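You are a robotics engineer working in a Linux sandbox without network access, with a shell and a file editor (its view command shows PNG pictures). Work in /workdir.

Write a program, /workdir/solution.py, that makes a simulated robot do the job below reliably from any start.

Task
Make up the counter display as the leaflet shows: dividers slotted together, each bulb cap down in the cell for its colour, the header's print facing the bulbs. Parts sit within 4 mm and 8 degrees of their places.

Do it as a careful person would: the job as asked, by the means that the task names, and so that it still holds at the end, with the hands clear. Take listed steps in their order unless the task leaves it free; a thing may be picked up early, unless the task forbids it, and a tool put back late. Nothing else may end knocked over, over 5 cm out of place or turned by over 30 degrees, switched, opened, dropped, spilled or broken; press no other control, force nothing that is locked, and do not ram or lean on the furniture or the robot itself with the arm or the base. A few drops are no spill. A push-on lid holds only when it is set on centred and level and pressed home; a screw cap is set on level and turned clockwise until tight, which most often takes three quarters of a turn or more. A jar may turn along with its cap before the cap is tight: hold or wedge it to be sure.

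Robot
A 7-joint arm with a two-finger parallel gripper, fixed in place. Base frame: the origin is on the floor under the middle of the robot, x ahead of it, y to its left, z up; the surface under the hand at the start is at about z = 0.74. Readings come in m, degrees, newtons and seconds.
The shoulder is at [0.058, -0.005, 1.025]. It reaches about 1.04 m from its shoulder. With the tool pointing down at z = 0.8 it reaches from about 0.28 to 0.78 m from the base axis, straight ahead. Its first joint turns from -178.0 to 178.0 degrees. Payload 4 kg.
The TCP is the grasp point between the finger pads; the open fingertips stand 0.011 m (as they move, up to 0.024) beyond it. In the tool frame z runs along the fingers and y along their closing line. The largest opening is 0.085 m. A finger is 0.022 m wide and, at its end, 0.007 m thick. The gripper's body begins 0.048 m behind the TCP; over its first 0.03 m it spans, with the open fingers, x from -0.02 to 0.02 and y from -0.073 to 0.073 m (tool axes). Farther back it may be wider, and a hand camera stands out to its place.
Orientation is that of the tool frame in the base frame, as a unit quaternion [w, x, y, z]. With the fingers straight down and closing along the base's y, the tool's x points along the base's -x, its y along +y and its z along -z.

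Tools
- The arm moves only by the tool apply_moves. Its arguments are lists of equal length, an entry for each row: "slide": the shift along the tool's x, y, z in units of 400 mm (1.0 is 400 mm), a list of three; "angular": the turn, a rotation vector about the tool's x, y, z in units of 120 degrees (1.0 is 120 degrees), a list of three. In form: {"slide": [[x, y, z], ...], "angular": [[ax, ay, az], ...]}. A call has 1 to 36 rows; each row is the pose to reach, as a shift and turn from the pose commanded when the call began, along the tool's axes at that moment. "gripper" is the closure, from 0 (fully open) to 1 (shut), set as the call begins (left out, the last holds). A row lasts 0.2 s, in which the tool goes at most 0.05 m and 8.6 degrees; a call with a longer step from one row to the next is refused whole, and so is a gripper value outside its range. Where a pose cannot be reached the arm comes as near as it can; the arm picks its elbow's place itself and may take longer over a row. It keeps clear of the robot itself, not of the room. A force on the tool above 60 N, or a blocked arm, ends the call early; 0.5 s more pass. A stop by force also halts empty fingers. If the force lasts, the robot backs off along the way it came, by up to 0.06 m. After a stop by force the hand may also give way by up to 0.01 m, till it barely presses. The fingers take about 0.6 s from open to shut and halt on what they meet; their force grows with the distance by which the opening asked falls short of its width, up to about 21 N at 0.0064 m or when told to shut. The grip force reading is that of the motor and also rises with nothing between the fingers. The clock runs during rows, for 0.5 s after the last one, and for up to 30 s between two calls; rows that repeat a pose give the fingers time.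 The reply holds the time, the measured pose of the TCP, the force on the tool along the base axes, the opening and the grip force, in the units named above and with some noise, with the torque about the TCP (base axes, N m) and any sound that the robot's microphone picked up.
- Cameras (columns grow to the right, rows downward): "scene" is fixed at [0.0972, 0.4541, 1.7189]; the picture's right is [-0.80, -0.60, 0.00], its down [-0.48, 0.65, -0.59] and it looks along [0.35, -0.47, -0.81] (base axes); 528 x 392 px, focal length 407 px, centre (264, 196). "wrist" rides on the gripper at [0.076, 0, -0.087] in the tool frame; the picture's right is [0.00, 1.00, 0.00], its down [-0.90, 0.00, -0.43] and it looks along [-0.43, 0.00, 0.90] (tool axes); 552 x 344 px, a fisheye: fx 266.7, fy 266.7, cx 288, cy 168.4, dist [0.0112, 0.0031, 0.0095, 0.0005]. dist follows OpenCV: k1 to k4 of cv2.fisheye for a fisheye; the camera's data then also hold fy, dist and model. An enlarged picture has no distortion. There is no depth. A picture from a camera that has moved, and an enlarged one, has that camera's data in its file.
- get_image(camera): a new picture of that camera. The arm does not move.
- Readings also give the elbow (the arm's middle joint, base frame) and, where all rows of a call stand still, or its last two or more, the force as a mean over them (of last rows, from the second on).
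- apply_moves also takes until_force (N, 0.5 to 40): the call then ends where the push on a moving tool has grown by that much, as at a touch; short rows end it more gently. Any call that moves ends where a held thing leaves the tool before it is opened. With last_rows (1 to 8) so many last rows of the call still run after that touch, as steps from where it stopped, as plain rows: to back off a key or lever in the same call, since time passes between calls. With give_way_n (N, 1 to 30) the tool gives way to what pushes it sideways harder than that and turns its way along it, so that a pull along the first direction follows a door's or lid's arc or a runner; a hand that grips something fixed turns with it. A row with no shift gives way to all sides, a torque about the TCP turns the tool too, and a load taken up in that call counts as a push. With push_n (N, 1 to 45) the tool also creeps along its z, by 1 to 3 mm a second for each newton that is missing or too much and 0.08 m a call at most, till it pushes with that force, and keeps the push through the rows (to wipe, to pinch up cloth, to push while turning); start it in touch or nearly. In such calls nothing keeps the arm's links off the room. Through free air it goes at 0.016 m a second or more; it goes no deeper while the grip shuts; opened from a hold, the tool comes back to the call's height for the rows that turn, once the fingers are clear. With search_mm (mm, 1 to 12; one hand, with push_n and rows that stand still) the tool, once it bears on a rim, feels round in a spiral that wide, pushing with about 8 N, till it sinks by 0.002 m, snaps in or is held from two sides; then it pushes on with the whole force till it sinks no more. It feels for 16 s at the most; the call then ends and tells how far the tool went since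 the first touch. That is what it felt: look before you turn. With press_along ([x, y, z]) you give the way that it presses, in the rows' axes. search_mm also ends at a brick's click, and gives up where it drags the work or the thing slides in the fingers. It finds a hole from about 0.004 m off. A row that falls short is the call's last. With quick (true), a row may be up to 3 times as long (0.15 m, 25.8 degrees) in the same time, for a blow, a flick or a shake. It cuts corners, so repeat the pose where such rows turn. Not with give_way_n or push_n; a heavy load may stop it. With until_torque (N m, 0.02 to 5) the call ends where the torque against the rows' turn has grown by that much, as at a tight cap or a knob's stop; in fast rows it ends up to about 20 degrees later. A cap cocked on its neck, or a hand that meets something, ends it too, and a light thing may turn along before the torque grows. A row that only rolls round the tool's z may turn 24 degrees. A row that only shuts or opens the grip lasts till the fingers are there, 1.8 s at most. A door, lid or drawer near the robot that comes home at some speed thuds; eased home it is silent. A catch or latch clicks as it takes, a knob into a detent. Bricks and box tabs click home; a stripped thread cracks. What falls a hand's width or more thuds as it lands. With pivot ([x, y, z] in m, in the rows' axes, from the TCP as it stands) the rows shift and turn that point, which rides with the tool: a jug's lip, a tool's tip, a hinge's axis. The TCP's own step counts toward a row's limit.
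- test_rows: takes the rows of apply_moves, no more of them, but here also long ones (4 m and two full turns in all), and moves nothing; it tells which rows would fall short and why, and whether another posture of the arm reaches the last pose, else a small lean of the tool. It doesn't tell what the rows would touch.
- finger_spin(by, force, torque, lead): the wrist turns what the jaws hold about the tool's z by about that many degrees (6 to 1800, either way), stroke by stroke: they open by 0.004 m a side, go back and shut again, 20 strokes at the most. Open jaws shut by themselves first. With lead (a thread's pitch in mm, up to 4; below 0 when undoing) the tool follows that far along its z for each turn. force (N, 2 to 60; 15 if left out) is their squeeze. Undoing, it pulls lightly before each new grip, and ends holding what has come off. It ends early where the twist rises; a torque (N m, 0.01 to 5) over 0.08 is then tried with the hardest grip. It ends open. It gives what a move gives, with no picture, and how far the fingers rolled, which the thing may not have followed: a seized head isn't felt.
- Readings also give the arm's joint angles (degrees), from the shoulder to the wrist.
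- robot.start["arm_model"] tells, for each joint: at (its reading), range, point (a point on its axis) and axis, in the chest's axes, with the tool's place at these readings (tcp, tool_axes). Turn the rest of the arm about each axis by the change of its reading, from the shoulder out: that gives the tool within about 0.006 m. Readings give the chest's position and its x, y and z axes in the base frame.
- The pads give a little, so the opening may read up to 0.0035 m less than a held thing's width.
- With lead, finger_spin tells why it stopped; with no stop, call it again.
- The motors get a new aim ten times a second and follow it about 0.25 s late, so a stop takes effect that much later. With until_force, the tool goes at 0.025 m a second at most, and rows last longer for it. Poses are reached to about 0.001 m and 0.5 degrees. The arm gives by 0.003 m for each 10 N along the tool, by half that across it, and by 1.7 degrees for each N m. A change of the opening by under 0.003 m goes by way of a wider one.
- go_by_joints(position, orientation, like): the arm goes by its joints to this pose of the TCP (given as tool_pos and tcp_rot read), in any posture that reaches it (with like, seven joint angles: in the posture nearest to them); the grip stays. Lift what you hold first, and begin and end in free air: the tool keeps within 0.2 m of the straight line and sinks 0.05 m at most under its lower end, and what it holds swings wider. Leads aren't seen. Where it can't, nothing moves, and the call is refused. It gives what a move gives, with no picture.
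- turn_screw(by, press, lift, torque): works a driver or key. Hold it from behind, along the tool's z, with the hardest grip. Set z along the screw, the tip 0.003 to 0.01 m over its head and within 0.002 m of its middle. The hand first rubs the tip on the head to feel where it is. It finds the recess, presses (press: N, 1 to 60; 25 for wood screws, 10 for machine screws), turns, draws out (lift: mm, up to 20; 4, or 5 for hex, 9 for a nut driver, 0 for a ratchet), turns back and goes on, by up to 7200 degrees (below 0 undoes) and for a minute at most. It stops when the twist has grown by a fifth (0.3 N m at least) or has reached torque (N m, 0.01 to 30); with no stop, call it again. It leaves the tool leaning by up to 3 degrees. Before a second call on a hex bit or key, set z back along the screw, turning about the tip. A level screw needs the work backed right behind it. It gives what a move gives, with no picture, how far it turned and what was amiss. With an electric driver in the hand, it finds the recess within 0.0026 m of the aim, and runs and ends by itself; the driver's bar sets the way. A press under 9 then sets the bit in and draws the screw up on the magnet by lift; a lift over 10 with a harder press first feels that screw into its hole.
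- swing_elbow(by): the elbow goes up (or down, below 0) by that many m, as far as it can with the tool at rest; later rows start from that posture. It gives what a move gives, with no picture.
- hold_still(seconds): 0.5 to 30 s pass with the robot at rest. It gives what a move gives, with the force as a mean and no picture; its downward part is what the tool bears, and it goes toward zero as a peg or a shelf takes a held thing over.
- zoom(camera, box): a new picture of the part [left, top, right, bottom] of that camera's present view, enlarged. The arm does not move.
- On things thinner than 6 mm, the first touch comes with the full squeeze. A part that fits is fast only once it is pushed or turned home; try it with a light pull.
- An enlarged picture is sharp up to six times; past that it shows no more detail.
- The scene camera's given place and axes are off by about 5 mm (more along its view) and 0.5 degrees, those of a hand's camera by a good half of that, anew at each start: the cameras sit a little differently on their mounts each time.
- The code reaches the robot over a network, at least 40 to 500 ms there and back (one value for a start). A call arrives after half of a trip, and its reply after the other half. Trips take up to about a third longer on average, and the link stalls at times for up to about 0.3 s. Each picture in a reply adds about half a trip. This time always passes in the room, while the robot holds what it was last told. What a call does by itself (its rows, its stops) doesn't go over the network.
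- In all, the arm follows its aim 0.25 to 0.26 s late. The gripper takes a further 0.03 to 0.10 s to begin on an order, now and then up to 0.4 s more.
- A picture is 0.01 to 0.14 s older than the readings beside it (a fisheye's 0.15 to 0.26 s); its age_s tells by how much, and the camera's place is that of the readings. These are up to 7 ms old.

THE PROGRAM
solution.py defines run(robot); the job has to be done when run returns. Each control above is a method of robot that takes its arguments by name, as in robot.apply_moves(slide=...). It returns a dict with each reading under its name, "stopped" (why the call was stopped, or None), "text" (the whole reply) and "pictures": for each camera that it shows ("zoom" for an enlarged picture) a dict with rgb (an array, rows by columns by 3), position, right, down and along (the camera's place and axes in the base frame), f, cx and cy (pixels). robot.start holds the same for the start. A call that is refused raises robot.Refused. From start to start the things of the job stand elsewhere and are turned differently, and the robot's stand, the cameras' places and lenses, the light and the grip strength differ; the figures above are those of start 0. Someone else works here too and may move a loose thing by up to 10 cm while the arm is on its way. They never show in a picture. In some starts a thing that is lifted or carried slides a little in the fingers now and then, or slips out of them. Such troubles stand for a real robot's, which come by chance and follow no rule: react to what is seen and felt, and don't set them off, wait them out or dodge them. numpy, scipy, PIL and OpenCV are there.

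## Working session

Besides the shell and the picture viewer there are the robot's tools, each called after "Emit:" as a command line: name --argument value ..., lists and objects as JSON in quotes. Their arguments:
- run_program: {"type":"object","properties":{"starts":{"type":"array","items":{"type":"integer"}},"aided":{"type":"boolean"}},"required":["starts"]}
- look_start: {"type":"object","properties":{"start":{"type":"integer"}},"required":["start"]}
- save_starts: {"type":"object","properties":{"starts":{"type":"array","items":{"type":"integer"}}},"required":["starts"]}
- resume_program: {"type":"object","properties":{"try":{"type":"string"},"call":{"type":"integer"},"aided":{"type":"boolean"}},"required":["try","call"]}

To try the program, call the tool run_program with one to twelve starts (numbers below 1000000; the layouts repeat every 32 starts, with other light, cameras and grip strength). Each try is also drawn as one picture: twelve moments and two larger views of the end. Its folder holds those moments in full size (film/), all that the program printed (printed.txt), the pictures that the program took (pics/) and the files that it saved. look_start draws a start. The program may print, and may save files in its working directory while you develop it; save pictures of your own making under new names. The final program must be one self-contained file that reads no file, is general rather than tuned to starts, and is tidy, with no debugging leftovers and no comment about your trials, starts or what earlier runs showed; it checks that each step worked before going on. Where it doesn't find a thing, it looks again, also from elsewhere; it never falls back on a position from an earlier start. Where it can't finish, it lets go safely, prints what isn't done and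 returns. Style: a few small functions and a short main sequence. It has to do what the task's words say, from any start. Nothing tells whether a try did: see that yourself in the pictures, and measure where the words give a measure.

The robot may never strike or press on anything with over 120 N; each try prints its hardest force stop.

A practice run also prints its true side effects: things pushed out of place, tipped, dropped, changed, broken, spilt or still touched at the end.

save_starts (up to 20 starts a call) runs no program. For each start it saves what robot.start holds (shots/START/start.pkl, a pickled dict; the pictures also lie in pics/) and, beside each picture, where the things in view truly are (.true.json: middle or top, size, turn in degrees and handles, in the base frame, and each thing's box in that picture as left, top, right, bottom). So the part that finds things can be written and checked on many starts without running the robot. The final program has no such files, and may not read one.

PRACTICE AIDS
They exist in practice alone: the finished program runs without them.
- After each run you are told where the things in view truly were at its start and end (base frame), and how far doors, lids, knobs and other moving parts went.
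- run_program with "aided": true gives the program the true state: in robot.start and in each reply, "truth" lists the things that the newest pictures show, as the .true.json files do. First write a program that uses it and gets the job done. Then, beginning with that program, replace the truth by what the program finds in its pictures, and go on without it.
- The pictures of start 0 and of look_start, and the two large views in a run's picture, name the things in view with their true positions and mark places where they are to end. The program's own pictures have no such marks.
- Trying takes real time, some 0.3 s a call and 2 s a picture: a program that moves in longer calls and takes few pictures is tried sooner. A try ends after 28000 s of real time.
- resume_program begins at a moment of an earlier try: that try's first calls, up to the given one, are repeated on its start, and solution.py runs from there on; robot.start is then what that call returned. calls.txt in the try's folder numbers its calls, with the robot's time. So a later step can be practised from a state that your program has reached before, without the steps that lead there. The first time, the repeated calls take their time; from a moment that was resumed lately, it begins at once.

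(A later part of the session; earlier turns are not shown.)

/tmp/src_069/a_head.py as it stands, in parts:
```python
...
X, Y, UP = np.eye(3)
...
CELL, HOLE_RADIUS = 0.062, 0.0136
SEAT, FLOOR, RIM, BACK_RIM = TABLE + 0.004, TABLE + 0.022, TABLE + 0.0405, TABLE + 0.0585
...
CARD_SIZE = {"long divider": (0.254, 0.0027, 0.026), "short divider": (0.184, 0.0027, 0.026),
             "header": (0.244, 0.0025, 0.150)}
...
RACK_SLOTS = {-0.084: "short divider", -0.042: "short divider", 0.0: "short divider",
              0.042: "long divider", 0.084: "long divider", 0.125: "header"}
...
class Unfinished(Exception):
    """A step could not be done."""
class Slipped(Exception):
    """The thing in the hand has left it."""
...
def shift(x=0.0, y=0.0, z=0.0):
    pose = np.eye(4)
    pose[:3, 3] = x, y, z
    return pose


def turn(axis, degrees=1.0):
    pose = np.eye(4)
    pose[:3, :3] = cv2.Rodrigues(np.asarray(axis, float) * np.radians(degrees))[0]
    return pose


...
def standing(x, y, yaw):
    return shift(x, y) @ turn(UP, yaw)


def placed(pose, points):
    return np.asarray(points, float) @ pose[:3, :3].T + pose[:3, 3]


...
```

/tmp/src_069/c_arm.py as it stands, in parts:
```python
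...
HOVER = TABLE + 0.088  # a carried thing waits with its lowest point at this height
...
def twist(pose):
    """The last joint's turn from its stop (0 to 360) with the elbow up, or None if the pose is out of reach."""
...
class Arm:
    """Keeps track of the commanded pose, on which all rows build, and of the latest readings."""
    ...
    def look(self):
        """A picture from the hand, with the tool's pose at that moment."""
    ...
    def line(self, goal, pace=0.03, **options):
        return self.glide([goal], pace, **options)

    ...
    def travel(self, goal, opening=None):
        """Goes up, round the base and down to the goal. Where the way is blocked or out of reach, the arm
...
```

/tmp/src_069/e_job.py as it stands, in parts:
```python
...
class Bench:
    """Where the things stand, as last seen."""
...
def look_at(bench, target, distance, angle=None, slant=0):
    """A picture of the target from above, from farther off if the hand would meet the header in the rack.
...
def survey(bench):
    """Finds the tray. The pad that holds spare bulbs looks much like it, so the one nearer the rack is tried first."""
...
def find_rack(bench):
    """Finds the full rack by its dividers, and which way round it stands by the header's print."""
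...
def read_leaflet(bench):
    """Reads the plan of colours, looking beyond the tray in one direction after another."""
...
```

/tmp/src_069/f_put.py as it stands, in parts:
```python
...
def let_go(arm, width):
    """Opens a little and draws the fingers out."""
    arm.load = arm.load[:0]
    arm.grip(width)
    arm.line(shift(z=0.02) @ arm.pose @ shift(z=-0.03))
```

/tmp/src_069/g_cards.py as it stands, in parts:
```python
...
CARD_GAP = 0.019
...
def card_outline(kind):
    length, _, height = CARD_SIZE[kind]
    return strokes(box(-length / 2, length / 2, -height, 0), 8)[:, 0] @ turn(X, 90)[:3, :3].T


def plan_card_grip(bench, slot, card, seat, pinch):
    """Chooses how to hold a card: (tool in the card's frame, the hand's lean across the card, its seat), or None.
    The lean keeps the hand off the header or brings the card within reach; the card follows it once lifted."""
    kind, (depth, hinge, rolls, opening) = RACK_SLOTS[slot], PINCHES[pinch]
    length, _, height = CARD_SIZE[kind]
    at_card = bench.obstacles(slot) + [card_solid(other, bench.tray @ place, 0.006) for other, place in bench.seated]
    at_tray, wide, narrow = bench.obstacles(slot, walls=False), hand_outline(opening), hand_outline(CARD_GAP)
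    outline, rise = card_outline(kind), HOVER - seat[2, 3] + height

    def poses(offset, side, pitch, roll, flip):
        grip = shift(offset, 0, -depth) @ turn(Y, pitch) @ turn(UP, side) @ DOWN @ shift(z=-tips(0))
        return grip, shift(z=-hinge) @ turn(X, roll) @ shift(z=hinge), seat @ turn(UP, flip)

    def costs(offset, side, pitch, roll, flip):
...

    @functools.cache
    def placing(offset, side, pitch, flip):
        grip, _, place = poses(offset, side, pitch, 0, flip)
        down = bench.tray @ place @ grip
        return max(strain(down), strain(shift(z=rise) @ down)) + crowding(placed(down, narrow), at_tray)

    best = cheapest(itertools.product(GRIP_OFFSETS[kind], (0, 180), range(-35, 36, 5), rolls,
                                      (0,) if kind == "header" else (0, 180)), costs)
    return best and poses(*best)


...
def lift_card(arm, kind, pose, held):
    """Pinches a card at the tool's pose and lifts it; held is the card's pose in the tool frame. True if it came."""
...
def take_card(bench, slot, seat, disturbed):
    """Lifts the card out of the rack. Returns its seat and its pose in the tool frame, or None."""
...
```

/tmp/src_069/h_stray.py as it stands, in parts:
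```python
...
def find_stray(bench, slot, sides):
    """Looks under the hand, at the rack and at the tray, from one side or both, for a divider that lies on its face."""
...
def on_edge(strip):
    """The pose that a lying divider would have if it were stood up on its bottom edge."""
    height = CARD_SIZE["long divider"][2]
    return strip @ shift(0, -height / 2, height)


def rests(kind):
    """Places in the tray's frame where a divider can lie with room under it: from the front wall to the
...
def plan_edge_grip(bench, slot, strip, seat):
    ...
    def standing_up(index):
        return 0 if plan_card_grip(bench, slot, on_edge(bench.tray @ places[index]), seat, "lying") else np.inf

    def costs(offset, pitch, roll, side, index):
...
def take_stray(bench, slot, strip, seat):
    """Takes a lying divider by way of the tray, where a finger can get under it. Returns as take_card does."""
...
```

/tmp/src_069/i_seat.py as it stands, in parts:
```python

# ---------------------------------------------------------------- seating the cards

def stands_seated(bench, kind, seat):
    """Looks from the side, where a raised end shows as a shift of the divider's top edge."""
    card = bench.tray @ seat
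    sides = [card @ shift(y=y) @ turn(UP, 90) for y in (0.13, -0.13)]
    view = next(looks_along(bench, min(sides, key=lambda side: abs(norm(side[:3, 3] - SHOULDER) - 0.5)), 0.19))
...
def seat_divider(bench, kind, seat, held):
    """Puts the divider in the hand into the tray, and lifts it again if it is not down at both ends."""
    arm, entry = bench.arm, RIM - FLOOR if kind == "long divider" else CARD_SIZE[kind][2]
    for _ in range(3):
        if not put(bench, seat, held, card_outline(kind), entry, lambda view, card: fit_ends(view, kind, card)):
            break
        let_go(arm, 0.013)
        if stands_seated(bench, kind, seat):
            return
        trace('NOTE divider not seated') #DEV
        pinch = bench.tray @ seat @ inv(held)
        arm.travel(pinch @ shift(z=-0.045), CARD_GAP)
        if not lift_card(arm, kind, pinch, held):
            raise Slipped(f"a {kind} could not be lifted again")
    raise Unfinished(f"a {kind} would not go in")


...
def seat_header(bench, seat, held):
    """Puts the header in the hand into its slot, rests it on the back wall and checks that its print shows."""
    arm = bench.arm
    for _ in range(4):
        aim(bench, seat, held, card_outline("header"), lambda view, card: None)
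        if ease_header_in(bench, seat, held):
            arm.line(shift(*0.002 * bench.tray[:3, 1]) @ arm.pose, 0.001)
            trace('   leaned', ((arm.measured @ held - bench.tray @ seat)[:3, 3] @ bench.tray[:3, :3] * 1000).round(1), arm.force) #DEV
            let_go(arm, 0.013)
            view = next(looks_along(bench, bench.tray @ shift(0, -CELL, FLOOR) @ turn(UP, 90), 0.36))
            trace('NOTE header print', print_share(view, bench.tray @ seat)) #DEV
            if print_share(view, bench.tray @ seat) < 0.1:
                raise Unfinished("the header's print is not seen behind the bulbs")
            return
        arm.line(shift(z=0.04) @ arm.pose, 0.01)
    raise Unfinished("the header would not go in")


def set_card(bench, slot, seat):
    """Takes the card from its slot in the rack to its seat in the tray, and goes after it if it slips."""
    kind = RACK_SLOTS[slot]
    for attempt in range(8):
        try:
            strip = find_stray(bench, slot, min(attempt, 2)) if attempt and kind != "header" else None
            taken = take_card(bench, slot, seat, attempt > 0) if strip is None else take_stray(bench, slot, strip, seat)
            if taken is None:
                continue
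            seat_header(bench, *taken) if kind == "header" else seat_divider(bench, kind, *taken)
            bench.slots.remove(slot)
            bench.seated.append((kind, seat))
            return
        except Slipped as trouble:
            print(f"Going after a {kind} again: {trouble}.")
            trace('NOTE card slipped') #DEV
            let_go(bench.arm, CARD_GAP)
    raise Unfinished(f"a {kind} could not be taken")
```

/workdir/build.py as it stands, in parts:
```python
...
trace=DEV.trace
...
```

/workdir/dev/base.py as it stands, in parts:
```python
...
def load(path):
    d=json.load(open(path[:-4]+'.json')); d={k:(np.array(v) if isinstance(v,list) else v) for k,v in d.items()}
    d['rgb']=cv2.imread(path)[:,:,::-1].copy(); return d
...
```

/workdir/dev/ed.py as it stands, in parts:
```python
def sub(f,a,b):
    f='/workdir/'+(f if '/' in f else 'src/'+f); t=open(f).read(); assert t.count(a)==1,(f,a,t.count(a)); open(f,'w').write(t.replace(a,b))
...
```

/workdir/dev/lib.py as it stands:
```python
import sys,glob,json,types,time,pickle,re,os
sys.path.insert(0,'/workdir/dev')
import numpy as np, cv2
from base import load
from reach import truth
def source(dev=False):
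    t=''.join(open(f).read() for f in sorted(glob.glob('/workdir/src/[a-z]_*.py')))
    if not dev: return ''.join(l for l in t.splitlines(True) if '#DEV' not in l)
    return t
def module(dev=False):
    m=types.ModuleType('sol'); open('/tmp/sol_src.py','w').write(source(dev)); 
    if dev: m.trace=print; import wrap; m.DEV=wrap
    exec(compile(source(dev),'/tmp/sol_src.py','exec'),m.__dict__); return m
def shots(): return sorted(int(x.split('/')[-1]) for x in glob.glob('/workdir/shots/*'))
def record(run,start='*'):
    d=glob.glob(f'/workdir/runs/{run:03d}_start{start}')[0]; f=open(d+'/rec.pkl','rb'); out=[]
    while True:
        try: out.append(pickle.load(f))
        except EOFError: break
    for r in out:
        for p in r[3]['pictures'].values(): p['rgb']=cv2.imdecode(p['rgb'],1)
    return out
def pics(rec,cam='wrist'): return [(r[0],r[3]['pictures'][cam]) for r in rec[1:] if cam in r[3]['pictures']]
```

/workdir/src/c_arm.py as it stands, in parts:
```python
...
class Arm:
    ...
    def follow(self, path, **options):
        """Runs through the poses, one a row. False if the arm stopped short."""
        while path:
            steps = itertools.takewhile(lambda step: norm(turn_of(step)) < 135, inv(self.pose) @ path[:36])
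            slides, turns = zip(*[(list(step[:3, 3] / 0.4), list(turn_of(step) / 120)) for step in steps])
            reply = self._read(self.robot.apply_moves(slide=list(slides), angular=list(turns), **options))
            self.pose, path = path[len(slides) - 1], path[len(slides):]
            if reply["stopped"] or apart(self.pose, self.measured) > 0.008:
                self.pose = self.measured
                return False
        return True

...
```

View /workdir/v/a.png

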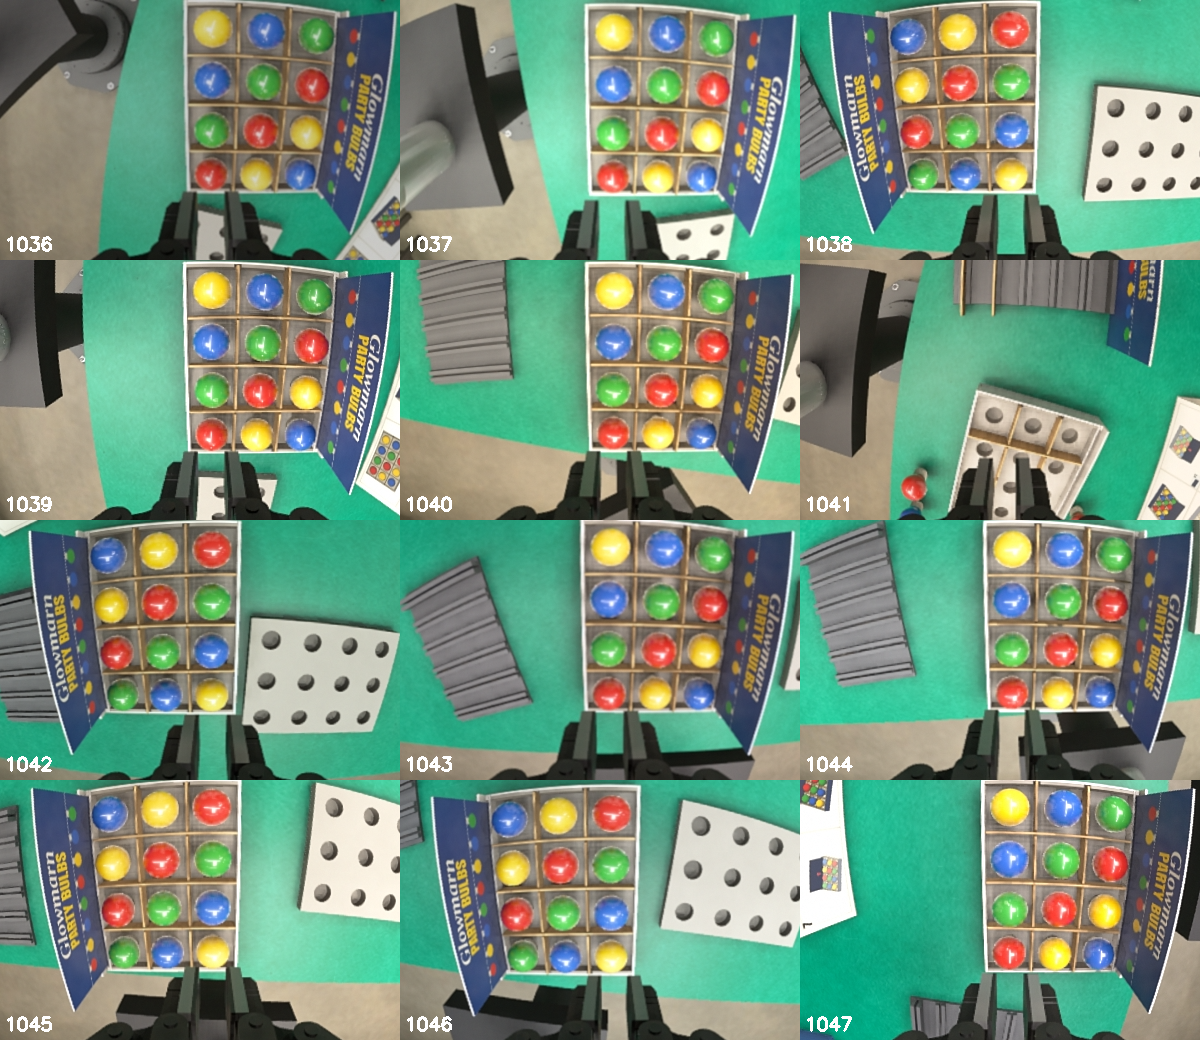

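```bash
cd /workdir; python - <<'E'
import sys; sys.path.insert(0,'dev')
from ed import *
s=open('src/i_seat.py').read()
i=s.index('def set_card(')
s=s[:i]+'''def take_raised(bench, slot, seat):
    """Feels from the top down for a divider that has dropped part of the way into its seat. Returns as take_card."""
    arm, kind, card = bench.arm, RACK_SLOTS[slot], bench.tray @ seat
    plan = plan_card_grip(bench, slot, card, seat, "standing")
    if plan is None:
        return None
    grip, lean, place = plan
    pinches = [shift(z=share * ENTRY[kind]) @ card @ lean @ grip for share in (1, 0.5, 0)]
    arm.travel(pinches[0] @ shift(z=-0.045), CARD_GAP)
    return (place, inv(grip)) if any(lift_card(arm, kind, pinch, inv(grip)) for pinch in pinches) else None


def bring_card(bench, slot, seat, attempt):
    """One try at bringing a card to its seat; True if it is there. A divider that has slipped may lie flat, or
    have dropped into its seat, or stand in the rack."""
    kind = RACK_SLOTS[slot]
    astray = attempt > 0 and kind != "header"
    strip = find_stray(bench, slot, min(attempt, 2)) if astray else None
    if strip is not None:
        taken = take_stray(bench, slot, strip, seat)
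    elif astray and stands_seated(bench, kind, seat):
        trace('NOTE fell into its seat') #DEV
        return True
    else:
        taken = take_card(bench, slot, seat, astray) or (take_raised(bench, slot, seat) if astray else None)
    if taken is not None:
        seat_header(bench, *taken) if kind == "header" else seat_divider(bench, kind, *taken)
    return taken is not None


def set_card(bench, slot, seat):
    """Takes the card from its slot in the rack to its seat in the tray, and goes after it if it slips."""
    kind = RACK_SLOTS[slot]
    for attempt in range(8):
        try:
            if bring_card(bench, slot, seat, attempt):
                bench.slots.remove(slot)
                bench.seated.append((kind, seat))
                return
        except Slipped as trouble:
            print(f"Going after a {kind} again: {trouble}.")
            trace('NOTE card slipped') #DEV
            let_go(bench.arm, CARD_GAP)
    raise Unfinished(f"a {kind} could not be taken")
'''
s=s.replace('''seating the cards

def stands''','''seating the cards

ENTRY = {"long divider": RIM - FLOOR, "short divider": CARD_SIZE["long divider"][2]}  # the first touch above the seat


def stands''')
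s=s.replace('''    arm, entry = bench.arm, RIM - FLOOR if kind == "long divider" else CARD_SIZE[kind][2]
''','''    arm = bench.arm
''').replace('card_outline(kind), entry, lambda view, card: fit_ends','card_outline(kind), ENTRY[kind], lambda view, card: fit_ends')
open('src/i_seat.py','w').write(s)
E
cat > dev/x_drop4.py <<'E'


_seat_divider = seat_divider
PENDING = []
def seat_divider(bench, kind, seat, held):
    arm = bench.arm
    if PENDING:
        PENDING.pop()
        outline = card_outline(kind)
        arm.load = placed(held, outline)
        hover = shift(z=HOVER - placed(seat, outline)[:, 2].min()) @ bench.tray @ seat @ inv(held)
        up = RNG.uniform(0.0, 0.11)
        off = RNG.uniform(-0.002, 0.002, 2)
        goal = shift(*off, up) @ hover
        while twist(goal) is None:
            goal = shift(z=-0.01) @ goal
        arm.travel(goal)
        trace('NOTE test drop', kind, round(up, 3), off.round(4))
        arm.load = arm.load[:0]
        arm.line(shift(z=-0.01) @ arm.pose, 0.03, gripper=0.85)
        arm.robot.hold_still(seconds=1.0)
        arm.look()
        trace('NOTE landed', [(t['centre'], t['yaw'], t['tilt']) for t in DEV.truth if t['name'] == kind and norm(np.subtract(t['centre'][:2], (bench.tray @ seat)[:2, 3])) < 0.2], (bench.tray @ seat)[:3, 3].round(3))
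        raise Slipped("staged")
    return _seat_divider(bench, kind, seat, held)


def run(robot):
    global BENCH, RNG
    BENCH = bench = Bench(Arm(robot))
    survey(bench); read_leaflet(bench); find_rack(bench)
    RNG = np.random.default_rng(int(abs(bench.tray[0, 3]) * 1e3) // 3)
    top = FLOOR + CARD_SIZE["long divider"][2]
    jobs = [(slot, shift(0, y, top)) for slot, y in ((0.042, CELL / 2), (0.084, -CELL / 2))]
    jobs += [(slot, shift(x, 0, top) @ turn(UP, 90)) for slot, x in ((0.0, -CELL), (-0.042, 0), (-0.084, CELL))]
    done = 0
    try:
        for slot, seat in jobs:
            PENDING[:] = [1]
            set_card(bench, slot, seat); done += 1
    except Unfinished as e:
        print('UNFINISHED', e)
    print('DONE', done)
    look_at(bench, placed(bench.tray, FLOOR * UP), 0.36)
E
cat build.py; grep -n "truth" dev/*.py | head -8
```

```text
import sys; sys.path.insert(0,'/workdir/dev')
from lib import source
if len(sys.argv)>1 and sys.argv[1]=='final':
    t=source()
else:
    t=source(True)+(open(sys.argv[1]).read() if len(sys.argv)>1 else '')
    t+='''

import sys; sys.path.insert(0,'/workdir/dev')
import wrap as DEV
trace=DEV.trace
_run=run
def run(robot):
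    import traceback,time
    t0=time.time()
    try: _run(DEV.Rec(robot))
    except Exception: traceback.print_exc(file=sys.stdout)
    print('calls',DEV.REC.n,'real s',round(time.time()-t0))
'''
compile(t,'solution.py','exec'); open('/workdir/solution.py','w').write(t); print(len(t.splitlines()),'lines')
dev/col.py:3:from reach import truth
dev/lib.py:5:from reach import truth
dev/mk_bulbs.py:2:S=module(True); globals().update({k:v for k,v in vars(S).items() if not k.startswith('__') and k!='truth'}); S.trace=lambda *a:None
dev/mk_bulbs.py:16:                T=[t for t in r[3].get('truth',[]) if 'bulb' in t['name'] and norm(np.array(t['centre'][:2])-c[:2])<0.02]
dev/mk_held.py:11:    if len(W)<20 or not R[0][3].get('truth'): continue
dev/mk_held.py:14:    t=[t for t in W[1][3]['truth'] if 'tray' in t['name']]
dev/mk_held.py:27:        B=[b for b in q['truth'] if 'bulb' in b['name'] and np.linalg.norm(np.array(b['centre'])+[0,0,.014]-nom)<0.015]
dev/mock.py:4:S=module(True); globals().update({k:v for k,v in vars(S).items() if not k.startswith('__') and k!='truth'})
```

```bash
cd /workdir; sed -n 1,70p dev/wrap.py
```

```text
import cv2,pickle,sys,time,numpy as np
np.set_printoptions(precision=4,suppress=True,linewidth=200)
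LOG=None; REC=None
def trace(*a):
    global LOG
    if LOG is None: LOG=open('log.txt','w')
    print(*a,file=LOG,flush=True)
def truth(name=''):
    return [t for t in (REC.truth if REC else []) if name in t['name']]
class Rec:
    def __init__(s,robot):
        global REC; REC=s
        s._r=robot; s.start=robot.start; s.Refused=robot.Refused; s.n=0; s.f=open('rec.pkl','wb'); s._save('start',{},robot.start); s.truth=robot.start.get('truth',[]); s.t0=time.time()
    def _save(s,name,kw,r):
        q={k:v for k,v in r.items() if k!='pictures'}; q['pictures']={c:{k:(v if k!='rgb' else cv2.imencode('.png',v)[1]) for k,v in p.items()} for c,p in r.get('pictures',{}).items()}
        pickle.dump((s.n,name,kw,q),s.f); s.f.flush()
    def __getattr__(s,name):
        f=getattr(s._r,name)
        def call(**kw):
            r=f(**kw); s.n+=1; s._save(name,kw,r)
            if r.get('truth'): s.truth=r['truth']
            extra=[x for x in r['text'].split('\n') if x.split(':')[0] not in ('clock','tool_pos','tcp_rot','force','torque','gripper_width','grip_force','joint angles','elbow','chest position','chest axes','mean force','truth') and 'joints allow' not in x and x.strip()]
            o={k:(round(v,3) if isinstance(v,float) else v) for k,v in kw.items() if k not in('slide','angular')}
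            if 'slide' in kw: o['rows']=len(kw['slide'])
            trace(f"  #{s.n} {name} {o} t={r.get('clock')} p={r.get('tool_pos')} F={r.get('force')} T={r.get('torque')} w={r.get('gripper_width')} g={r.get('grip_force')} j={[round(x) for x in r.get('joint angles',[])]}",r.get('stopped') or '',' | '.join(extra)[:300])
            return r
        return call
def near(name,p):
    T=truth(name)
    return min(T,key=lambda t:np.linalg.norm(np.array(t['centre'])-p)) if T else None
def card(c,kind):
    if c is None: return
    h=0.075 if kind=='header' else 0.013; m=c[:3,3]-c[:3,2]*h; t=near(kind,m)
    if t: trace('   TRUE card err mm',np.round((np.array(t['centre'])-m)@c[:3,:3]*1000,1),'yaw',round((t['yaw']-np.degrees(np.arctan2(c[1,0],c[0,0]))+90)%180-90,1),'tilt',t['tilt'])
def bulb(b,miss):
    m=b[:3,3]-b[:3,2]*0.014; t=near('bulb',m); tilt=round(np.degrees(np.arccos(min(1,b[2,2]))))
    if tilt: trace('NOTE lying bulb at',b[:3,3].round(3),'cap toward',round(np.degrees(np.arctan2(-b[1,2],-b[0,2]))))
    trace('   low look miss',None if miss is None else (miss*1000).round(1),'z',b[2,3].round(4))
    if t and np.linalg.norm(np.array(t['centre'])-m)<0.02: trace('   TRUE bulb err mm',np.round((np.array(t['centre'])-m)*1000,1),'tilt',t['tilt'],'yaw',t['yaw'])
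def held(tool,h,seen):
    c=tool@h; t=near('',c[:3,3]-[0,0,0.014] if h[2,3]>-1 else 0)
    for name,dz in (('divider',0.013),('header',0.075),('bulb',0.014)):
        m=c[:3,3]-c[:3,2]*dz; t=near(name,m)
        if t and np.linalg.norm(np.array(t['centre'])-m)<0.02:
            trace('   TRUE held',name,'moved in hand mm (tool axes)',np.round((np.array(t['centre'])-m)@tool[:3,:3]*1000,1),'left after look',None if seen is None else np.round((np.array(t['centre'])-seen[:3,3]+seen[:3,2]*dz)@tool[:3,:3]*1000,1),'tilt',t['tilt'])
def strip(score,c,kind):
    if c is None: trace('   strip none',score); return
    t=near(kind,c[:3,3]); trace('NOTE strip',round(float(score),2),c[:3,3].round(3),'top toward',round(np.degrees(np.arctan2(c[1,1],c[0,1]))),'slope',round(np.degrees(c[2,0]),1))
    if t: trace('   TRUE strip err mm',np.round((np.array(t['centre'])-c[:3,3])@c[:3,:3]*1000,1),t)
```

```bash
cd /workdir; sed -i "s/for t in DEV.truth if t\['name'\] == kind and/for t in DEV.truth(kind) if/" dev/x_drop4.py; python build.py dev/x_drop4.py
```

```text
1692 lines
```

Emit:
run_program --starts '[1041,1036,1037,1043]' --aided true

```text
start 1041: the program ran to its end; ended at 264 s after 123 calls; force stops 0; side effects: none; picture: runs/070_start1041/film.png
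truly, at the start (base frame, m): display tray middle [0.478, -0.05, 0.769], turned -90.0 degrees; long divider middle [0.431, 0.294, 0.761], turned -76.0 degrees; long divider middle [0.471, 0.304, 0.761], turned -76.0 degrees; short divider middle [0.308, 0.263, 0.761], turned -76.0 degrees; short divider middle [0.349, 0.273, 0.761], turned -76.0 degrees; short divider middle [0.39, 0.283, 0.761], turned -76.0 degrees; header card middle [0.51, 0.314, 0.823], turned -76.0 degrees; yellow party bulb middle [0.581, -0.393, 0.776], turned -35.0 degrees; blue party bulb middle [0.734, -0.344, 0.776], turned 83.0 degrees; green party bulb middle [0.419, -0.53, 0.776], turned -112.0 degrees; red party bulb middle [0.318, -0.343, 0.776], turned 62.0 degrees; blue party bulb middle [0.312, -0.193, 0.776], turned 93.0 degrees; green party bulb middle [0.589, -0.525, 0.776], turned -12.0 degrees; red party bulb middle [0.62, -0.114, 0.776], turned 172.0 degrees; yellow party bulb middle [0.629, -0.291, 0.776], turned -125.0 degrees; green party bulb middle [0.413, -0.448, 0.78], turned -90.0 degrees
truly, at the end (base frame, m): display tray middle [0.478, -0.05, 0.769], turned -90.0 degrees; long divider middle [0.505, -0.05, 0.775], turned -90.0 degrees; long divider middle [0.444, -0.049, 0.775], turned -90.0 degrees; short divider middle [0.475, -0.112, 0.775], turned 179.0 degrees; short divider middle [0.475, -0.049, 0.775], turned 179.0 degrees; short divider middle [0.475, 0.013, 0.775], turned 180.0 degrees; header card middle [0.508, 0.313, 0.823], turned -76.0 degrees; yellow party bulb middle [0.581, -0.393, 0.776], turned -35.0 degrees; blue party bulb middle [0.734, -0.344, 0.776], turned 83.0 degrees; green party bulb middle [0.419, -0.53, 0.776], turned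 -112.0 degrees; red party bulb middle [0.318, -0.343, 0.776], turned 62.0 degrees; blue party bulb middle [0.312, -0.193, 0.776], turned 93.0 degrees; green party bulb middle [0.589, -0.525, 0.776], turned -12.0 degrees; red party bulb middle [0.62, -0.114, 0.776], turned 172.0 degrees; yellow party bulb middle [0.629, -0.291, 0.776], turned -125.0 degrees; green party bulb middle [0.413, -0.448, 0.78], turned -90.0 degrees
Going after a long divider again: staged.
Going after a long divider again: staged.
Going after a short divider again: staged.
Going after a short divider again: staged.
Going after a short divider again: staged.
DONE 5
calls 123 real s 243

start 1036: the program ran to its end; ended at 267 s after 121 calls; force stops 0; side effects: none; picture: runs/070_start1036/film.png
truly, at the start (base frame, m): display tray middle [0.381, 0.393, 0.769], turned -29.0 degrees; long divider middle [0.198, 0.669, 0.761], turned -66.0 degrees; long divider middle [0.236, 0.686, 0.761], turned -66.0 degrees; short divider middle [0.082, 0.618, 0.761], turned -66.0 degrees; short divider middle [0.121, 0.635, 0.761], turned -66.0 degrees; short divider middle [0.159, 0.652, 0.761], turned -66.0 degrees; header card middle [0.273, 0.702, 0.823], turned -66.0 degrees; yellow party bulb middle [0.617, 0.468, 0.776], turned 119.0 degrees; blue party bulb middle [0.715, 0.005, 0.776], turned 146.0 degrees; green party bulb middle [0.732, 0.169, 0.78], turned -45.0 degrees; red party bulb middle [0.6, 0.301, 0.78], turned -45.0 degrees; blue party bulb middle [0.818, 0.257, 0.776], turned 42.0 degrees; green party bulb middle [0.616, 0.0, 0.776], turned 102.0 degrees; red party bulb middle [0.497, 0.562, 0.776], turned -3.0 degrees; yellow party bulb middle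 [0.6, 0.213, 0.78], turned -45.0 degrees; green party bulb middle [0.505, 0.104, 0.776], turned 7.0 degrees
truly, at the end (base frame, m): display tray middle [0.381, 0.393, 0.769], turned -29.0 degrees; long divider middle [0.394, 0.417, 0.775], turned -29.0 degrees; long divider middle [0.365, 0.363, 0.775], turned -29.0 degrees; short divider middle [0.434, 0.36, 0.775], turned -119.0 degrees; short divider middle [0.379, 0.39, 0.775], turned -119.0 degrees; short divider middle [0.325, 0.419, 0.775], turned -118.0 degrees; header card middle [0.272, 0.702, 0.823], turned -66.0 degrees; yellow party bulb middle [0.617, 0.468, 0.776], turned 119.0 degrees; blue party bulb middle [0.715, 0.005, 0.776], turned 146.0 degrees; green party bulb middle [0.732, 0.169, 0.78], turned -45.0 degrees; red party bulb middle [0.6, 0.301, 0.78], turned -45.0 degrees; blue party bulb middle [0.818, 0.257, 0.776], turned 42.0 degrees; green party bulb middle [0.616, 0.0, 0.776], turned 102.0 degrees; red party bulb middle [0.497, 0.562, 0.776], turned -3.0 degrees; yellow party bulb middle [0.6, 0.213, 0.78], turned -45.0 degrees; green party bulb middle [0.505, 0.104, 0.776], turned 7.0 degrees
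Going after a long divider again: staged.
Going after a long divider again: staged.
Going after a short divider again: staged.
Going after a short divider again: staged.
Going after a short divider again: staged.
DONE 5
calls 121 real s 245

start 1037: the program ran to its end; ended at 329 s after 136 calls; force stops 0; side effects: none; picture: runs/070_start1037/film.png
truly, at the start (base frame, m): display tray middle [0.441, 0.017, 0.769], turned -97.0 degrees; long divider middle [0.451, 0.335, 0.761], turned -114.0 degrees; long divider middle [0.489, 0.318, 0.761], turned -114.0 degrees; short divider middle [0.336, 0.386, 0.761], turned -114.0 degrees; short divider middle [0.374, 0.369, 0.761], turned -114.0 degrees; short divider middle [0.412, 0.352, 0.761], turned -114.0 degrees; header card middle [0.525, 0.302, 0.823], turned -114.0 degrees; yellow party bulb middle [0.505, -0.509, 0.776], turned -61.0 degrees; blue party bulb middle [0.537, -0.336, 0.78], turned -90.0 degrees; green party bulb middle [0.687, -0.385, 0.776], turned 56.0 degrees; red party bulb middle [0.627, -0.282, 0.776], turned 13.0 degrees; blue party bulb middle [0.31, -0.256, 0.776], turned -149.0 degrees; green party bulb middle [0.628, -0.475, 0.776], turned 148.0 degrees; red party bulb middle [0.611, -0.076, 0.776], turned 69.0 degrees; yellow party bulb middle [0.638, -0.153, 0.776], turned -36.0 degrees; green party bulb middle [0.321, -0.356, 0.776], turned 55.0 degrees
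truly, at the end (base frame, m): display tray middle [0.441, 0.017, 0.769], turned -97.0 degrees; long divider middle [0.468, 0.013, 0.775], turned -97.0 degrees; long divider middle [0.406, 0.021, 0.775], turned -97.0 degrees; short divider middle [0.43, -0.045, 0.775], turned 173.0 degrees; short divider middle [0.437, 0.017, 0.775], turned 173.0 degrees; short divider middle [0.445, 0.079, 0.775], turned 173.0 degrees; header card middle [0.525, 0.301, 0.823], turned -114.0 degrees; yellow party bulb middle [0.505, -0.509, 0.776], turned -61.0 degrees; blue party bulb middle [0.537, -0.336, 0.78], turned -90.0 degrees; green party bulb middle [0.687, -0.385, 0.776], turned 56.0 degrees; red party bulb middle [0.627, -0.282, 0.776], turned 13.0 degrees; blue party bulb middle [0.31, -0.256, 0.776], turned -149.0 degrees; green party bulb middle [0.628, -0.475, 0.776], turned 148.0 degrees; red party bulb middle [0.611, -0.076, 0.776], turned 69.0 degrees; yellow party bulb middle [0.638, -0.153, 0.776], turned -36.0 degrees; green party bulb middle [0.321, -0.356, 0.776], turned 55.0 degrees
Going after a long divider again: staged.
Going after a long divider again: staged.
Going after a short divider again: staged.
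Going after a short divider again: staged.
Going after a short divider again: staged.
DONE 5
calls 136 real s 275

start 1043: the program ran to its end; ended at 746 s after 301 calls; force stops 0; side effects: none; picture: runs/070_start1043/film.png
truly, at the start (base frame, m): display tray middle [0.439, 0.102, 0.769], turned 179.0 degrees; long divider middle [0.425, 0.401, 0.761], turned -75.0 degrees; long divider middle [0.465, 0.412, 0.761], turned -75.0 degrees; short divider middle [0.303, 0.368, 0.761], turned -75.0 degrees; short divider middle [0.344, 0.379, 0.761], turned -75.0 degrees; short divider middle [0.384, 0.39, 0.761], turned -75.0 degrees; header card middle [0.504, 0.422, 0.823], turned -75.0 degrees; yellow party bulb middle [0.258, 0.025, 0.776], turned 117.0 degrees; blue party bulb middle [0.532, -0.156, 0.776], turned -105.0 degrees; green party bulb middle [0.593, -0.295, 0.776], turned 100.0 degrees; red party bulb middle [0.646, -0.176, 0.776], turned 56.0 degrees; blue party bulb middle [0.284, -0.077, 0.776], turned -19.0 degrees; green party bulb middle [0.494, -0.431, 0.776], turned -9.0 degrees; red party bulb middle [0.373, -0.065, 0.776], turned 71.0 degrees; yellow party bulb middle [0.502, -0.066, 0.776], turned 111.0 degrees; green party bulb middle [0.401, -0.483, 0.776], turned 0.0 degrees
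truly, at the end (base frame, m): display tray middle [0.438, 0.104, 0.769], turned 179.0 degrees; long divider middle [0.437, 0.077, 0.775], turned 179.0 degrees; long divider middle [0.438, 0.139, 0.775], turned 179.0 degrees; short divider middle [0.304, 0.369, 0.761], turned -75.0 degrees; short divider middle [0.394, 0.116, 0.789], turned -91.0 degrees; short divider middle [0.499, 0.107, 0.775], turned -91.0 degrees; header card middle [0.504, 0.422, 0.823], turned -75.0 degrees; yellow party bulb middle [0.258, 0.025, 0.776], turned 117.0 degrees; blue party bulb middle [0.532, -0.156, 0.776], turned -105.0 degrees; green party bulb middle [0.593, -0.295, 0.776], turned 100.0 degrees; red party bulb middle [0.646, -0.176, 0.776], turned 56.0 degrees; blue party bulb middle [0.284, -0.077, 0.776], turned -19.0 degrees; green party bulb middle [0.494, -0.431, 0.776], turned -9.0 degrees; red party bulb middle [0.373, -0.065, 0.776], turned 71.0 degrees; yellow party bulb middle [0.502, -0.066, 0.776], turned 111.0 degrees; green party bulb middle [0.401, -0.483, 0.776], turned 0.0 degrees
Going after a long divider again: staged.
Going after a long divider again: staged.
Going after a short divider again: staged.
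Going after a short divider again: staged.
UNFINISHED a short divider could not be taken
DONE 3
calls 301 real s 578
```

```bash
cd /workdir; for s in 1041 1036 1037 1043; do echo == $s; grep -E "NOTE|seated ends" runs/070_start$s/log.txt | grep -v -E "card slipped|higher look" | sed 's/np.float64//g' | cut -c1-200 | head -36; done
```

```text
== 1041
NOTE test drop long divider 0.107 [0.0011 0.0004]
NOTE landed [([0.506, -0.05, 0.775], -90.0, 0)] [ 0.505 -0.049  0.788]
   seated ends [ 0. -1.]
NOTE fell into its seat
NOTE test drop long divider 0.065 [0.001  0.0019]
NOTE landed [([0.506, -0.05, 0.775], -90.0, 0), ([0.444, -0.049, 0.775], -90.0, 0)] [ 0.443 -0.05   0.788]
   seated ends [0.4 0.3]
NOTE fell into its seat
NOTE test drop short divider 0.038 [ 0.002  -0.0014]
NOTE landed [([0.475, 0.013, 0.775], 179.0, 5)] [0.474 0.012 0.788]
   seated ends [ 0.7 -1.1]
NOTE fell into its seat
NOTE test drop short divider 0.094 [ 0.0001 -0.0016]
NOTE landed [([0.475, -0.049, 0.775], 179.0, 0), ([0.475, 0.013, 0.775], 179.0, 5)] [ 0.474 -0.05   0.788]
   seated ends [1.9 0.3]
NOTE fell into its seat
NOTE test drop short divider 0.056 [-0.0018  0.001 ]
NOTE landed [([0.475, -0.112, 0.775], 179.0, 0), ([0.475, -0.049, 0.775], 179.0, 0), ([0.475, 0.013, 0.775], 180.0, 4)] [ 0.475 -0.112  0.788]
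   seated ends [ 1.6 -0.9]
NOTE fell into its seat
== 1036
NOTE test drop long divider 0.001 [ 0.0018 -0.0017]
NOTE landed [([0.394, 0.417, 0.775], -29.0, 0)] [0.394 0.417 0.788]
   seated ends [ 0.2 -1.3]
NOTE fell into its seat
NOTE test drop long divider 0.108 [-0.0015 -0.0016]
NOTE landed [([0.394, 0.417, 0.775], -29.0, 0), ([0.365, 0.363, 0.775], -29.0, 0)] [0.365 0.363 0.788]
   seated ends [ 1.3 -0.1]
NOTE fell into its seat
NOTE test drop short divider 0.09 [0.0018 0.0001]
NOTE landed [([0.325, 0.419, 0.775], -118.0, 0)] [0.325 0.419 0.788]
   seated ends [-1.1  0.4]
NOTE fell into its seat
NOTE test drop short divider 0.014 [ 0.0011 -0.0016]
NOTE landed [([0.379, 0.39, 0.775], -119.0, 6), ([0.325, 0.419, 0.775], -118.0, 0)] [0.38  0.39  0.788]
   seated ends [-1.1 -0.7]
NOTE fell into its seat
NOTE test drop short divider 0.011 [-0.0001 -0.0013]
NOTE landed [([0.434, 0.36, 0.775], -119.0, 5), ([0.379, 0.39, 0.775], -119.0, 4), ([0.325, 0.419, 0.775], -118.0, 0)] [0.434 0.36  0.788]
   seated ends [0.6 0.7]
NOTE fell into its seat
== 1037
NOTE untangle [-106.1, 9.5, -109.7, 130.8, 16.3, 33.3, 123.0]
NOTE test drop long divider 0.066 [-0.0009  0.0015]
NOTE landed [([0.468, 0.013, 0.775], -97.0, 0)] [0.467 0.013 0.788]
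   seated ends [-0.6  0.2]
NOTE fell into its seat
NOTE test drop long divider 0.023 [0.0015 0.0007]
NOTE landed [([0.468, 0.013, 0.775], -97.0, 0), ([0.406, 0.02, 0.775], -97.0, 0)] [0.406 0.021 0.788]
   seated ends [-0.5  0.5]
NOTE fell into its seat
NOTE test drop short divider 0.03 [ 0.0011 -0.0009]
NOTE landed [([0.444, 0.079, 0.775], 174.0, 3)] [0.444 0.078 0.788]
   seated ends [-1.4  0. ]
NOTE fell into its seat
NOTE test drop short divider 0.1 [-0.0009 -0.0003]
NOTE landed [([0.437, 0.017, 0.775], 173.0, 6), ([0.445, 0.079, 0.775], 173.0, 1)] [0.437 0.017 0.788]
   seated ends [0.6 0.5]
NOTE fell into its seat
NOTE test drop short divider 0.031 [ 0.0006 -0.002 ]
NOTE landed [([0.43, -0.045, 0.775], 173.0, 0), ([0.437, 0.017, 0.775], 173.0, 5), ([0.445, 0.079, 0.775], 173.0, 1)] [ 0.429 -0.045  0.788]
   seated ends [ 0.3 -0.1]
NOTE fell into its seat
== 1043
NOTE test drop long divider 0.088 [-0.0005 -0.0003]
NOTE landed [([0.442, 0.076, 0.784], 179.0, 4)] [0.439 0.074 0.788]
   seated ends [13.7 -2.9]
NOTE pressed 0 6
NOTE pressed 0 6
NOTE pressed 1 4
   seated ends [-0.2  0. ]
NOTE test drop long divider 0.037 [ 0.0016 -0.0014]
NOTE landed [([0.438, 0.075, 0.775], 179.0, 0), ([0.443, 0.15, 0.772], 179.0, 90)] [0.44  0.136 0.788]
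NOTE strip 0.87 [0.443 0.149 0.774] top toward 89 slope 4.4
NOTE edge plan ((0.0775), 0, 4, 180, 7) [28.3, 4.3, 0.0, 0.0, 0.0, 0.0]
NOTE edge grip off [-0.0005 -0.0001  0.0003]
NOTE strip 0.86 [0.399 0.102 0.792] top toward 160 slope -5.9
   seated ends [-0.5 -0.4]
NOTE test drop short divider 0.012 [ 0.0009 -0.0017]
NOTE landed [([0.499, 0.106, 0.775], -90.0, 3)] [0.501 0.104 0.788]
   seated ends [-1.1  0.8]
NOTE fell into its seat
NOTE test drop short divider 0.008 [ 0.0018 -0.0007]
NOTE landed [([0.429, 0.103, 0.789], -91.0, 90), ([0.499, 0.106, 0.775], -90.0, 3)] [0.439 0.105 0.788]
NOTE strip 0.89 [0.429 0.103 0.791] top toward 179 slope -0.5
NOTE edge plan ((0.0), 0, 12, 0, 1) [0.0, 0.0, 0.0, 0.0, 0.0, 0.0]
NOTE edge grip off [ 0.0008  0.0006 -0.0009]
NOTE strip 0.86 [0.394 0.113 0.791] top toward 179 slope 0.3
NOTE strip 0.89 [0.394 0.114 0.791] top toward 180 slope -0.0
NOTE edge plan ((0.0), 0, 12, 0, 1) [0.0, 0.0, 0.0, 0.0, 0.0, 0.0]
NOTE edge grip off [-0.0002  0.     -0.0002]
NOTE strip 0.87 [0.394 0.116 0.791] top toward 179 slope 0.4
NOTE strip 0.89 [0.395 0.117 0.791] top toward 179 slope -0.5
NOTE edge plan ((0.0), 0, 12, 0, 1) [0.0, 0.0, 0.0, 0.0, 0.0, 0.0]
NOTE edge grip off [-0.0015 -0.0005 -0.0006]
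NOTE strip 0.87 [0.394 0.115 0.791] top toward 180 slope -0.6
NOTE strip 0.88 [0.394 0.114 0.791] top toward 180 slope -0.3
NOTE edge plan ((0.0), 0, 12, 0, 1) [0.0, 0.0, 0.0, 0.0, 0.0, 0.0]
NOTE edge grip off [ 0.0003  0.     -0.0001]
NOTE strip 0.88 [0.395 0.113 0.792] top toward 180 slope -0.5
```

```bash
cd /workdir; n=$(grep -n -m1 "NOTE strip 0.86 \[0.394" runs/070_start1043/log.txt | cut -d: -f1); sed -n "$((n-16)),$((n+16))p" runs/070_start1043/log.txt | sed 's/np.float64//g; s/ T=\[[^]]*\]//; s/apply_moves/mv/' | cut -c1-230
```

```text
  #151 mv {'rows': 2} t=357.8 p=[0.4385, 0.1044, 0.8394] F=[0.4, 0.1, -0.2] w=0.0307 g=0.1 j=[-12, 42, -40, 101, 25, 59, -129]  
  #152 mv {'until_force': 3.0, 'rows': 14} t=361.2 p=[0.4314, 0.1045, 0.8006] F=[0.0, -0.6, 0.2] w=0.0307 g=0.1 j=[-10, 45, -37, 104, 27, 53, -131]  
NOTE edge grip off [ 0.0008  0.0006 -0.0009]
  #153 mv {'gripper': 1.0, 'rows': 1} t=362.2 p=[0.4315, 0.1043, 0.8015] F=[0.5, 0.4, 1.7] w=0.0257 g=30.2 j=[-10, 45, -37, 104, 27, 53, -131]  
  #154 mv {'rows': 8} t=364.5 p=[0.4315, 0.1037, 0.8361] F=[-0.1, 0.4, -0.1] w=0.0257 g=30.1 j=[-12, 42, -40, 102, 25, 58, -129]  
  #155 mv {'rows': 11} t=367.4 p=[0.3946, 0.1163, 0.8377] F=[0.1, 0.1, -0.2] w=0.0257 g=29.7 j=[-9, 31, -39, 120, 30, 39, -140]  
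  #156 get_image {'camera': 'wrist'} t=None p=None F=None T=None w=None g=None j=[]  taken
   tray fit [ 0.0004 -0.0012  0.1638] [ 4. 20.  5. 23. 86.] [ 4. 20.  5. 23. 89.]
   held None tray [ 0.0004 -0.0012]
   TRUE held divider moved in hand mm (tool axes) [  0.5  -0.  -11.4] left after look None tilt 101
  #157 mv {'until_force': 3.0, 'rows': 9} t=370.2 p=[0.3939, 0.1155, 0.8039] F=[-0.8, 0.0, 1.8] w=0.0257 g=30.1 j=[-5, 34, -33, 122, 34, 33, -144] stopped in row 9: the force on the tool changed by as much as was asked; the comman
  #158 mv {'gripper': 0.588, 'rows': 1} t=371.2 p=[0.3939, 0.1154, 0.8039] F=[-0.6, 0.3, -0.1] w=0.0353 g=0.0 j=[-5, 34, -33, 122, 34, 33, -144]  
  #159 mv {'rows': 5} t=372.9 p=[0.3947, 0.115, 0.8545] F=[-0.6, -0.3, -1.1] w=0.0353 g=0.0 j=[-10, 28, -39, 119, 27, 42, -137]  
  #160 mv {'rows': 18} t=377.1 p=[0.3631, 0.1147, 0.9289] F=[0.3, 0.0, 1.0] w=0.0353 g=0.1 j=[-33, 27, -72, 117, 30, 58, -55]  
  #161 get_image {'camera': 'wrist'} t=None p=None F=None T=None w=None g=None j=[]  taken
   strip fit [ 0.0008 -0.0012  0.001  -0.2724 -0.03    0.0125] [1. 1. 1. 1.] [np.float32(0.0062836707), np.float32(0.39211938)]
NOTE strip 0.86 [0.394 0.113 0.791] top toward 179 slope 0.3
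   TRUE strip err mm [ 0.5 -0.2 -2. ] {'name': 'short divider', 'centre': [0.394, 0.114, 0.789], 'size': [0.184, 0.003, 0.026], 'yaw': -91.0, 'tilt': 90, 'foot_top_z': [0.788, 0.791]}
GRIP (0.062, 0, 30, -45, 0) 123.28952497816326
  #162 mv {'gripper': 0.635, 'rows': 19} t=383.6 p=[0.3653, 0.1635, 0.9705] F=[-0.1, 0.9, 0.6] w=0.0313 g=0.1 j=[-5, 39, -88, 116, 59, 90, 29]  
  #163 mv {'gripper': 0.635, 'rows': 22} t=388.7 p=[0.3611, 0.2109, 0.8234] F=[0.0, -0.1, -0.1] w=0.0313 g=0.0 j=[40, 60, -49, 118, 75, 95, 117]  
  #164 mv {'until_force': 4.0, 'rows': 9} t=390.3 p=[0.3712, 0.2019, 0.8137] F=[-0.1, -0.8, 0.1] w=0.0313 g=0.1 j=[39, 60, -48, 119, 77, 93, 117] stopped in row 5: the force on the tool changed by as much as was asked; the command
  #165 mv {'gripper': 0.635, 'rows': 1} t=391.1 p=[0.3711, 0.2019, 0.8135] F=[-0.2, -0.1, -0.9] w=0.0313 g=0.1 j=[39, 60, -48, 119, 77, 93, 117]  
  #166 mv {'rows': 5} t=392.7 p=[0.3524, 0.2169, 0.852] F=[0.5, -0.1, 0.6] w=0.0313 g=0.1 j=[41, 56, -51, 117, 71, 96, 120]  
  #167 mv {'rows': 16} t=396.6 p=[0.3619, 0.219, 1.0209] F=[-0.3, 0.2, -0.6] w=0.0313 g=0.1 j=[-14, 24, -70, 98, 24, 74, 134]  
  #168 get_image {'camera': 'wrist'} t=None p=None F=None T=None w=None g=None j=[]  taken
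   stray 0.85032356 [0.3934 0.1125 0.79  ]
  #169 mv {'rows': 17} t=403.0 p=[0.365, 0.1489, 0.9866] F=[0.4, -0.1, 0.4] w=0.0313 g=0.1 j=[-7, 12, -38, 108, 8, 63, 33]  
  #170 mv {'rows': 12} t=406.0 p=[0.3609, 0.112, 0.9279] F=[-0.9, -0.6, 0.2] w=0.0313 g=0.0 j=[-1, 13, -25, 118, 7, 51, -27]  
  #171 get_image {'camera': 'wrist'} t=None p=None F=None T=None w=None g=None j=[]  taken
   strip fit [ 0.001  -0.0008  0.0012  0.0288 -0.4991  0.0135] [0.9583 0.9583 1.     1.    ] [np.float32(0.004541427), np.float32(0.3774655)]
NOTE strip 0.89 [0.394 0.114 0.791] top toward 180 slope -0.0
   TRUE strip err mm [ 0.5  0.2 -2.2] {'name': 'short divider', 'centre': [0.394, 0.114, 0.789], 'size': [0.184, 0.003, 0.026], 'yaw': -91.0, 'tilt': 90, 'foot_top_z': [0.788, 0.791]}
```

```bash
cd /workdir; grep -n "^GRIP" runs/070_start1043/log.txt | sed 's/np.float64//g' | sed -n 8,24p; cat > /tmp/t.py <<'E'
import sys; sys.path.insert(0,'/workdir/dev')
from lib import *
m=module(True); m.trace=lambda *a: print(*a)
class A: keep_off=[]; opening=0.03
b=m.Bench(A()); b.tray=m.standing(0.438,0.104,179)@m.shift(0,-0.0035); b.rack=m.standing(0.504,0.422,-75)@m.shift(0,-0.1235)
top=m.FLOOR+0.026
jobs=[(slot,m.shift(0,y,top)) for slot,y in ((0.042,.031),(0.084,-.031))]+[(slot,m.shift(x,0,top)@m.turn(m.UP,90)) for slot,x in ((0.0,-.062),(-0.042,0),(-0.084,.062))]
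for slot,seat in jobs[:3]:
    b.slots.remove(slot); b.seated.append((m.RACK_SLOTS[slot],seat))
slot,seat=jobs[3]
for i,r in enumerate(m.rests('short divider')[:8]):
    print(i,r[:3,3].round(3),end=' ')
    if not m.plan_card_grip(b,slot,m.on_edge(b.tray@r),seat,'lying'): print()
print('z variation')
r=m.rests('short divider')[1]
for dz in (0,.001,.002,.003):
    print(dz,end=' ')
    if not m.plan_card_grip(b,slot,m.on_edge(b.tray@m.shift(z=dz)@r),seat,'lying'): print()
E
python /tmp/t.py
```

```text
189:GRIP (-0.014, 0, 0, 0, 0) 2.394950748779634
227:GRIP (-0.014, 0, 0, 0, 0) 2.4166206160667563
254:GRIP (0.062, 180, 15, -45, 0) 111.91167138876582
255:GRIP ((0.0), 0, 12, 0, 1) 1.1021821192326178e-14
276:GRIP (0.062, 0, 30, -45, 0) 123.28952497816326
291:GRIP (0.062, 180, 15, -45, 0) 111.91135654984765
292:GRIP ((0.0), 0, 12, 0, 1) 1.1021821192326178e-14
314:GRIP (0.062, 0, 15, -45, 0) 108.87192546228026
329:GRIP (0.062, 0, 15, -45, 0) 111.9097499184519
330:GRIP ((0.0), 0, 12, 0, 1) 1.1021821192326178e-14
350:GRIP (0.062, 0, 15, -45, 0) 111.60379925676197
365:GRIP (0.062, 180, 15, -45, 0) 111.9120733145951
366:GRIP ((0.0), 0, 12, 0, 1) 1.1021821192326178e-14
387:GRIP (0.062, 0, 30, -45, 0) 124.09225105514005
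402:GRIP (0.062, 0, 15, -45, 0) 111.9143372875792
403:GRIP ((0.0), 0, 12, 0, 1) 1.1021821192326178e-14
425:GRIP (0.062, 0, 15, -45, 0) 113.52697398168584
0 [ 0.018 -0.008  0.79 ] GRIP (0.014, 180, 0, -45, 0) 66.09230836192248
1 [ 0.044 -0.008  0.79 ] GRIP (0.062, 0, 15, -45, 0) 111.89104890230269
2 [ 0.018 -0.02   0.79 ] GRIP (0.014, 180, 0, -45, 0) 66.0777806046082
3 [ 0.044 -0.02   0.79 ] 
4 [ 0.077 -0.008  0.79 ] GRIP (-0.062, 0, 0, -45, 0) 49.49175363809794
5 [ 0.103 -0.008  0.79 ] 
6 [ 0.077 -0.02   0.79 ] GRIP (0.014, 180, 5, -45, 0) 49.83291856202476
7 [ 0.103 -0.02   0.79 ] 
z variation
0 GRIP (0.062, 0, 15, -45, 0) 111.89104890230269
0.001 GRIP (0.062, 0, 15, -45, 0) 106.58371860885539
0.002 GRIP (0.062, 0, 15, -45, 0) 98.57946927099209
0.003 GRIP (0.062, 0, 15, -45, 0) 90.57520402549916
```

```bash
cd /workdir; python - <<'E'
import sys; sys.path.insert(0,'dev')
from ed import *
sub('src/g_cards.py','''    """Chooses how to hold a card: (tool in the card's frame, the hand's lean across the card, its seat), or None.
''','''    """Chooses how to hold a card: (tool in the card's frame, the hand's lean across it, its seat, the cost), or None.
''')
sub('src/g_cards.py','''(0, 180)), costs)
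    return best and poses(*best)
''','''(0, 180)), costs)
    return best and (*poses(*best), sum(costs(*best)))
''')
for f in ('g_cards','h_stray','i_seat'):
    sub(f'src/{f}.py','grip, lean, place = plan','grip, lean, place, _ = plan')
sub('src/h_stray.py','''        return 0 if plan_card_grip(bench, slot, on_edge(bench.tray @ places[index]), seat, "lying") else np.inf
''','''        plan = plan_card_grip(bench, slot, on_edge(bench.tray @ places[index]), seat, "lying")
        return np.inf if plan is None else max(0.0, plan[-1] - 55)
''')
sub('dev/x_drop4.py','off = RNG.uniform(-0.002, 0.002, 2)','off = RNG.uniform(-1, 1, 2) * RNG.choice([0.004, 0.008, 0.04])')
E
python build.py dev/x_drop4.py
```

```text
1693 lines
```

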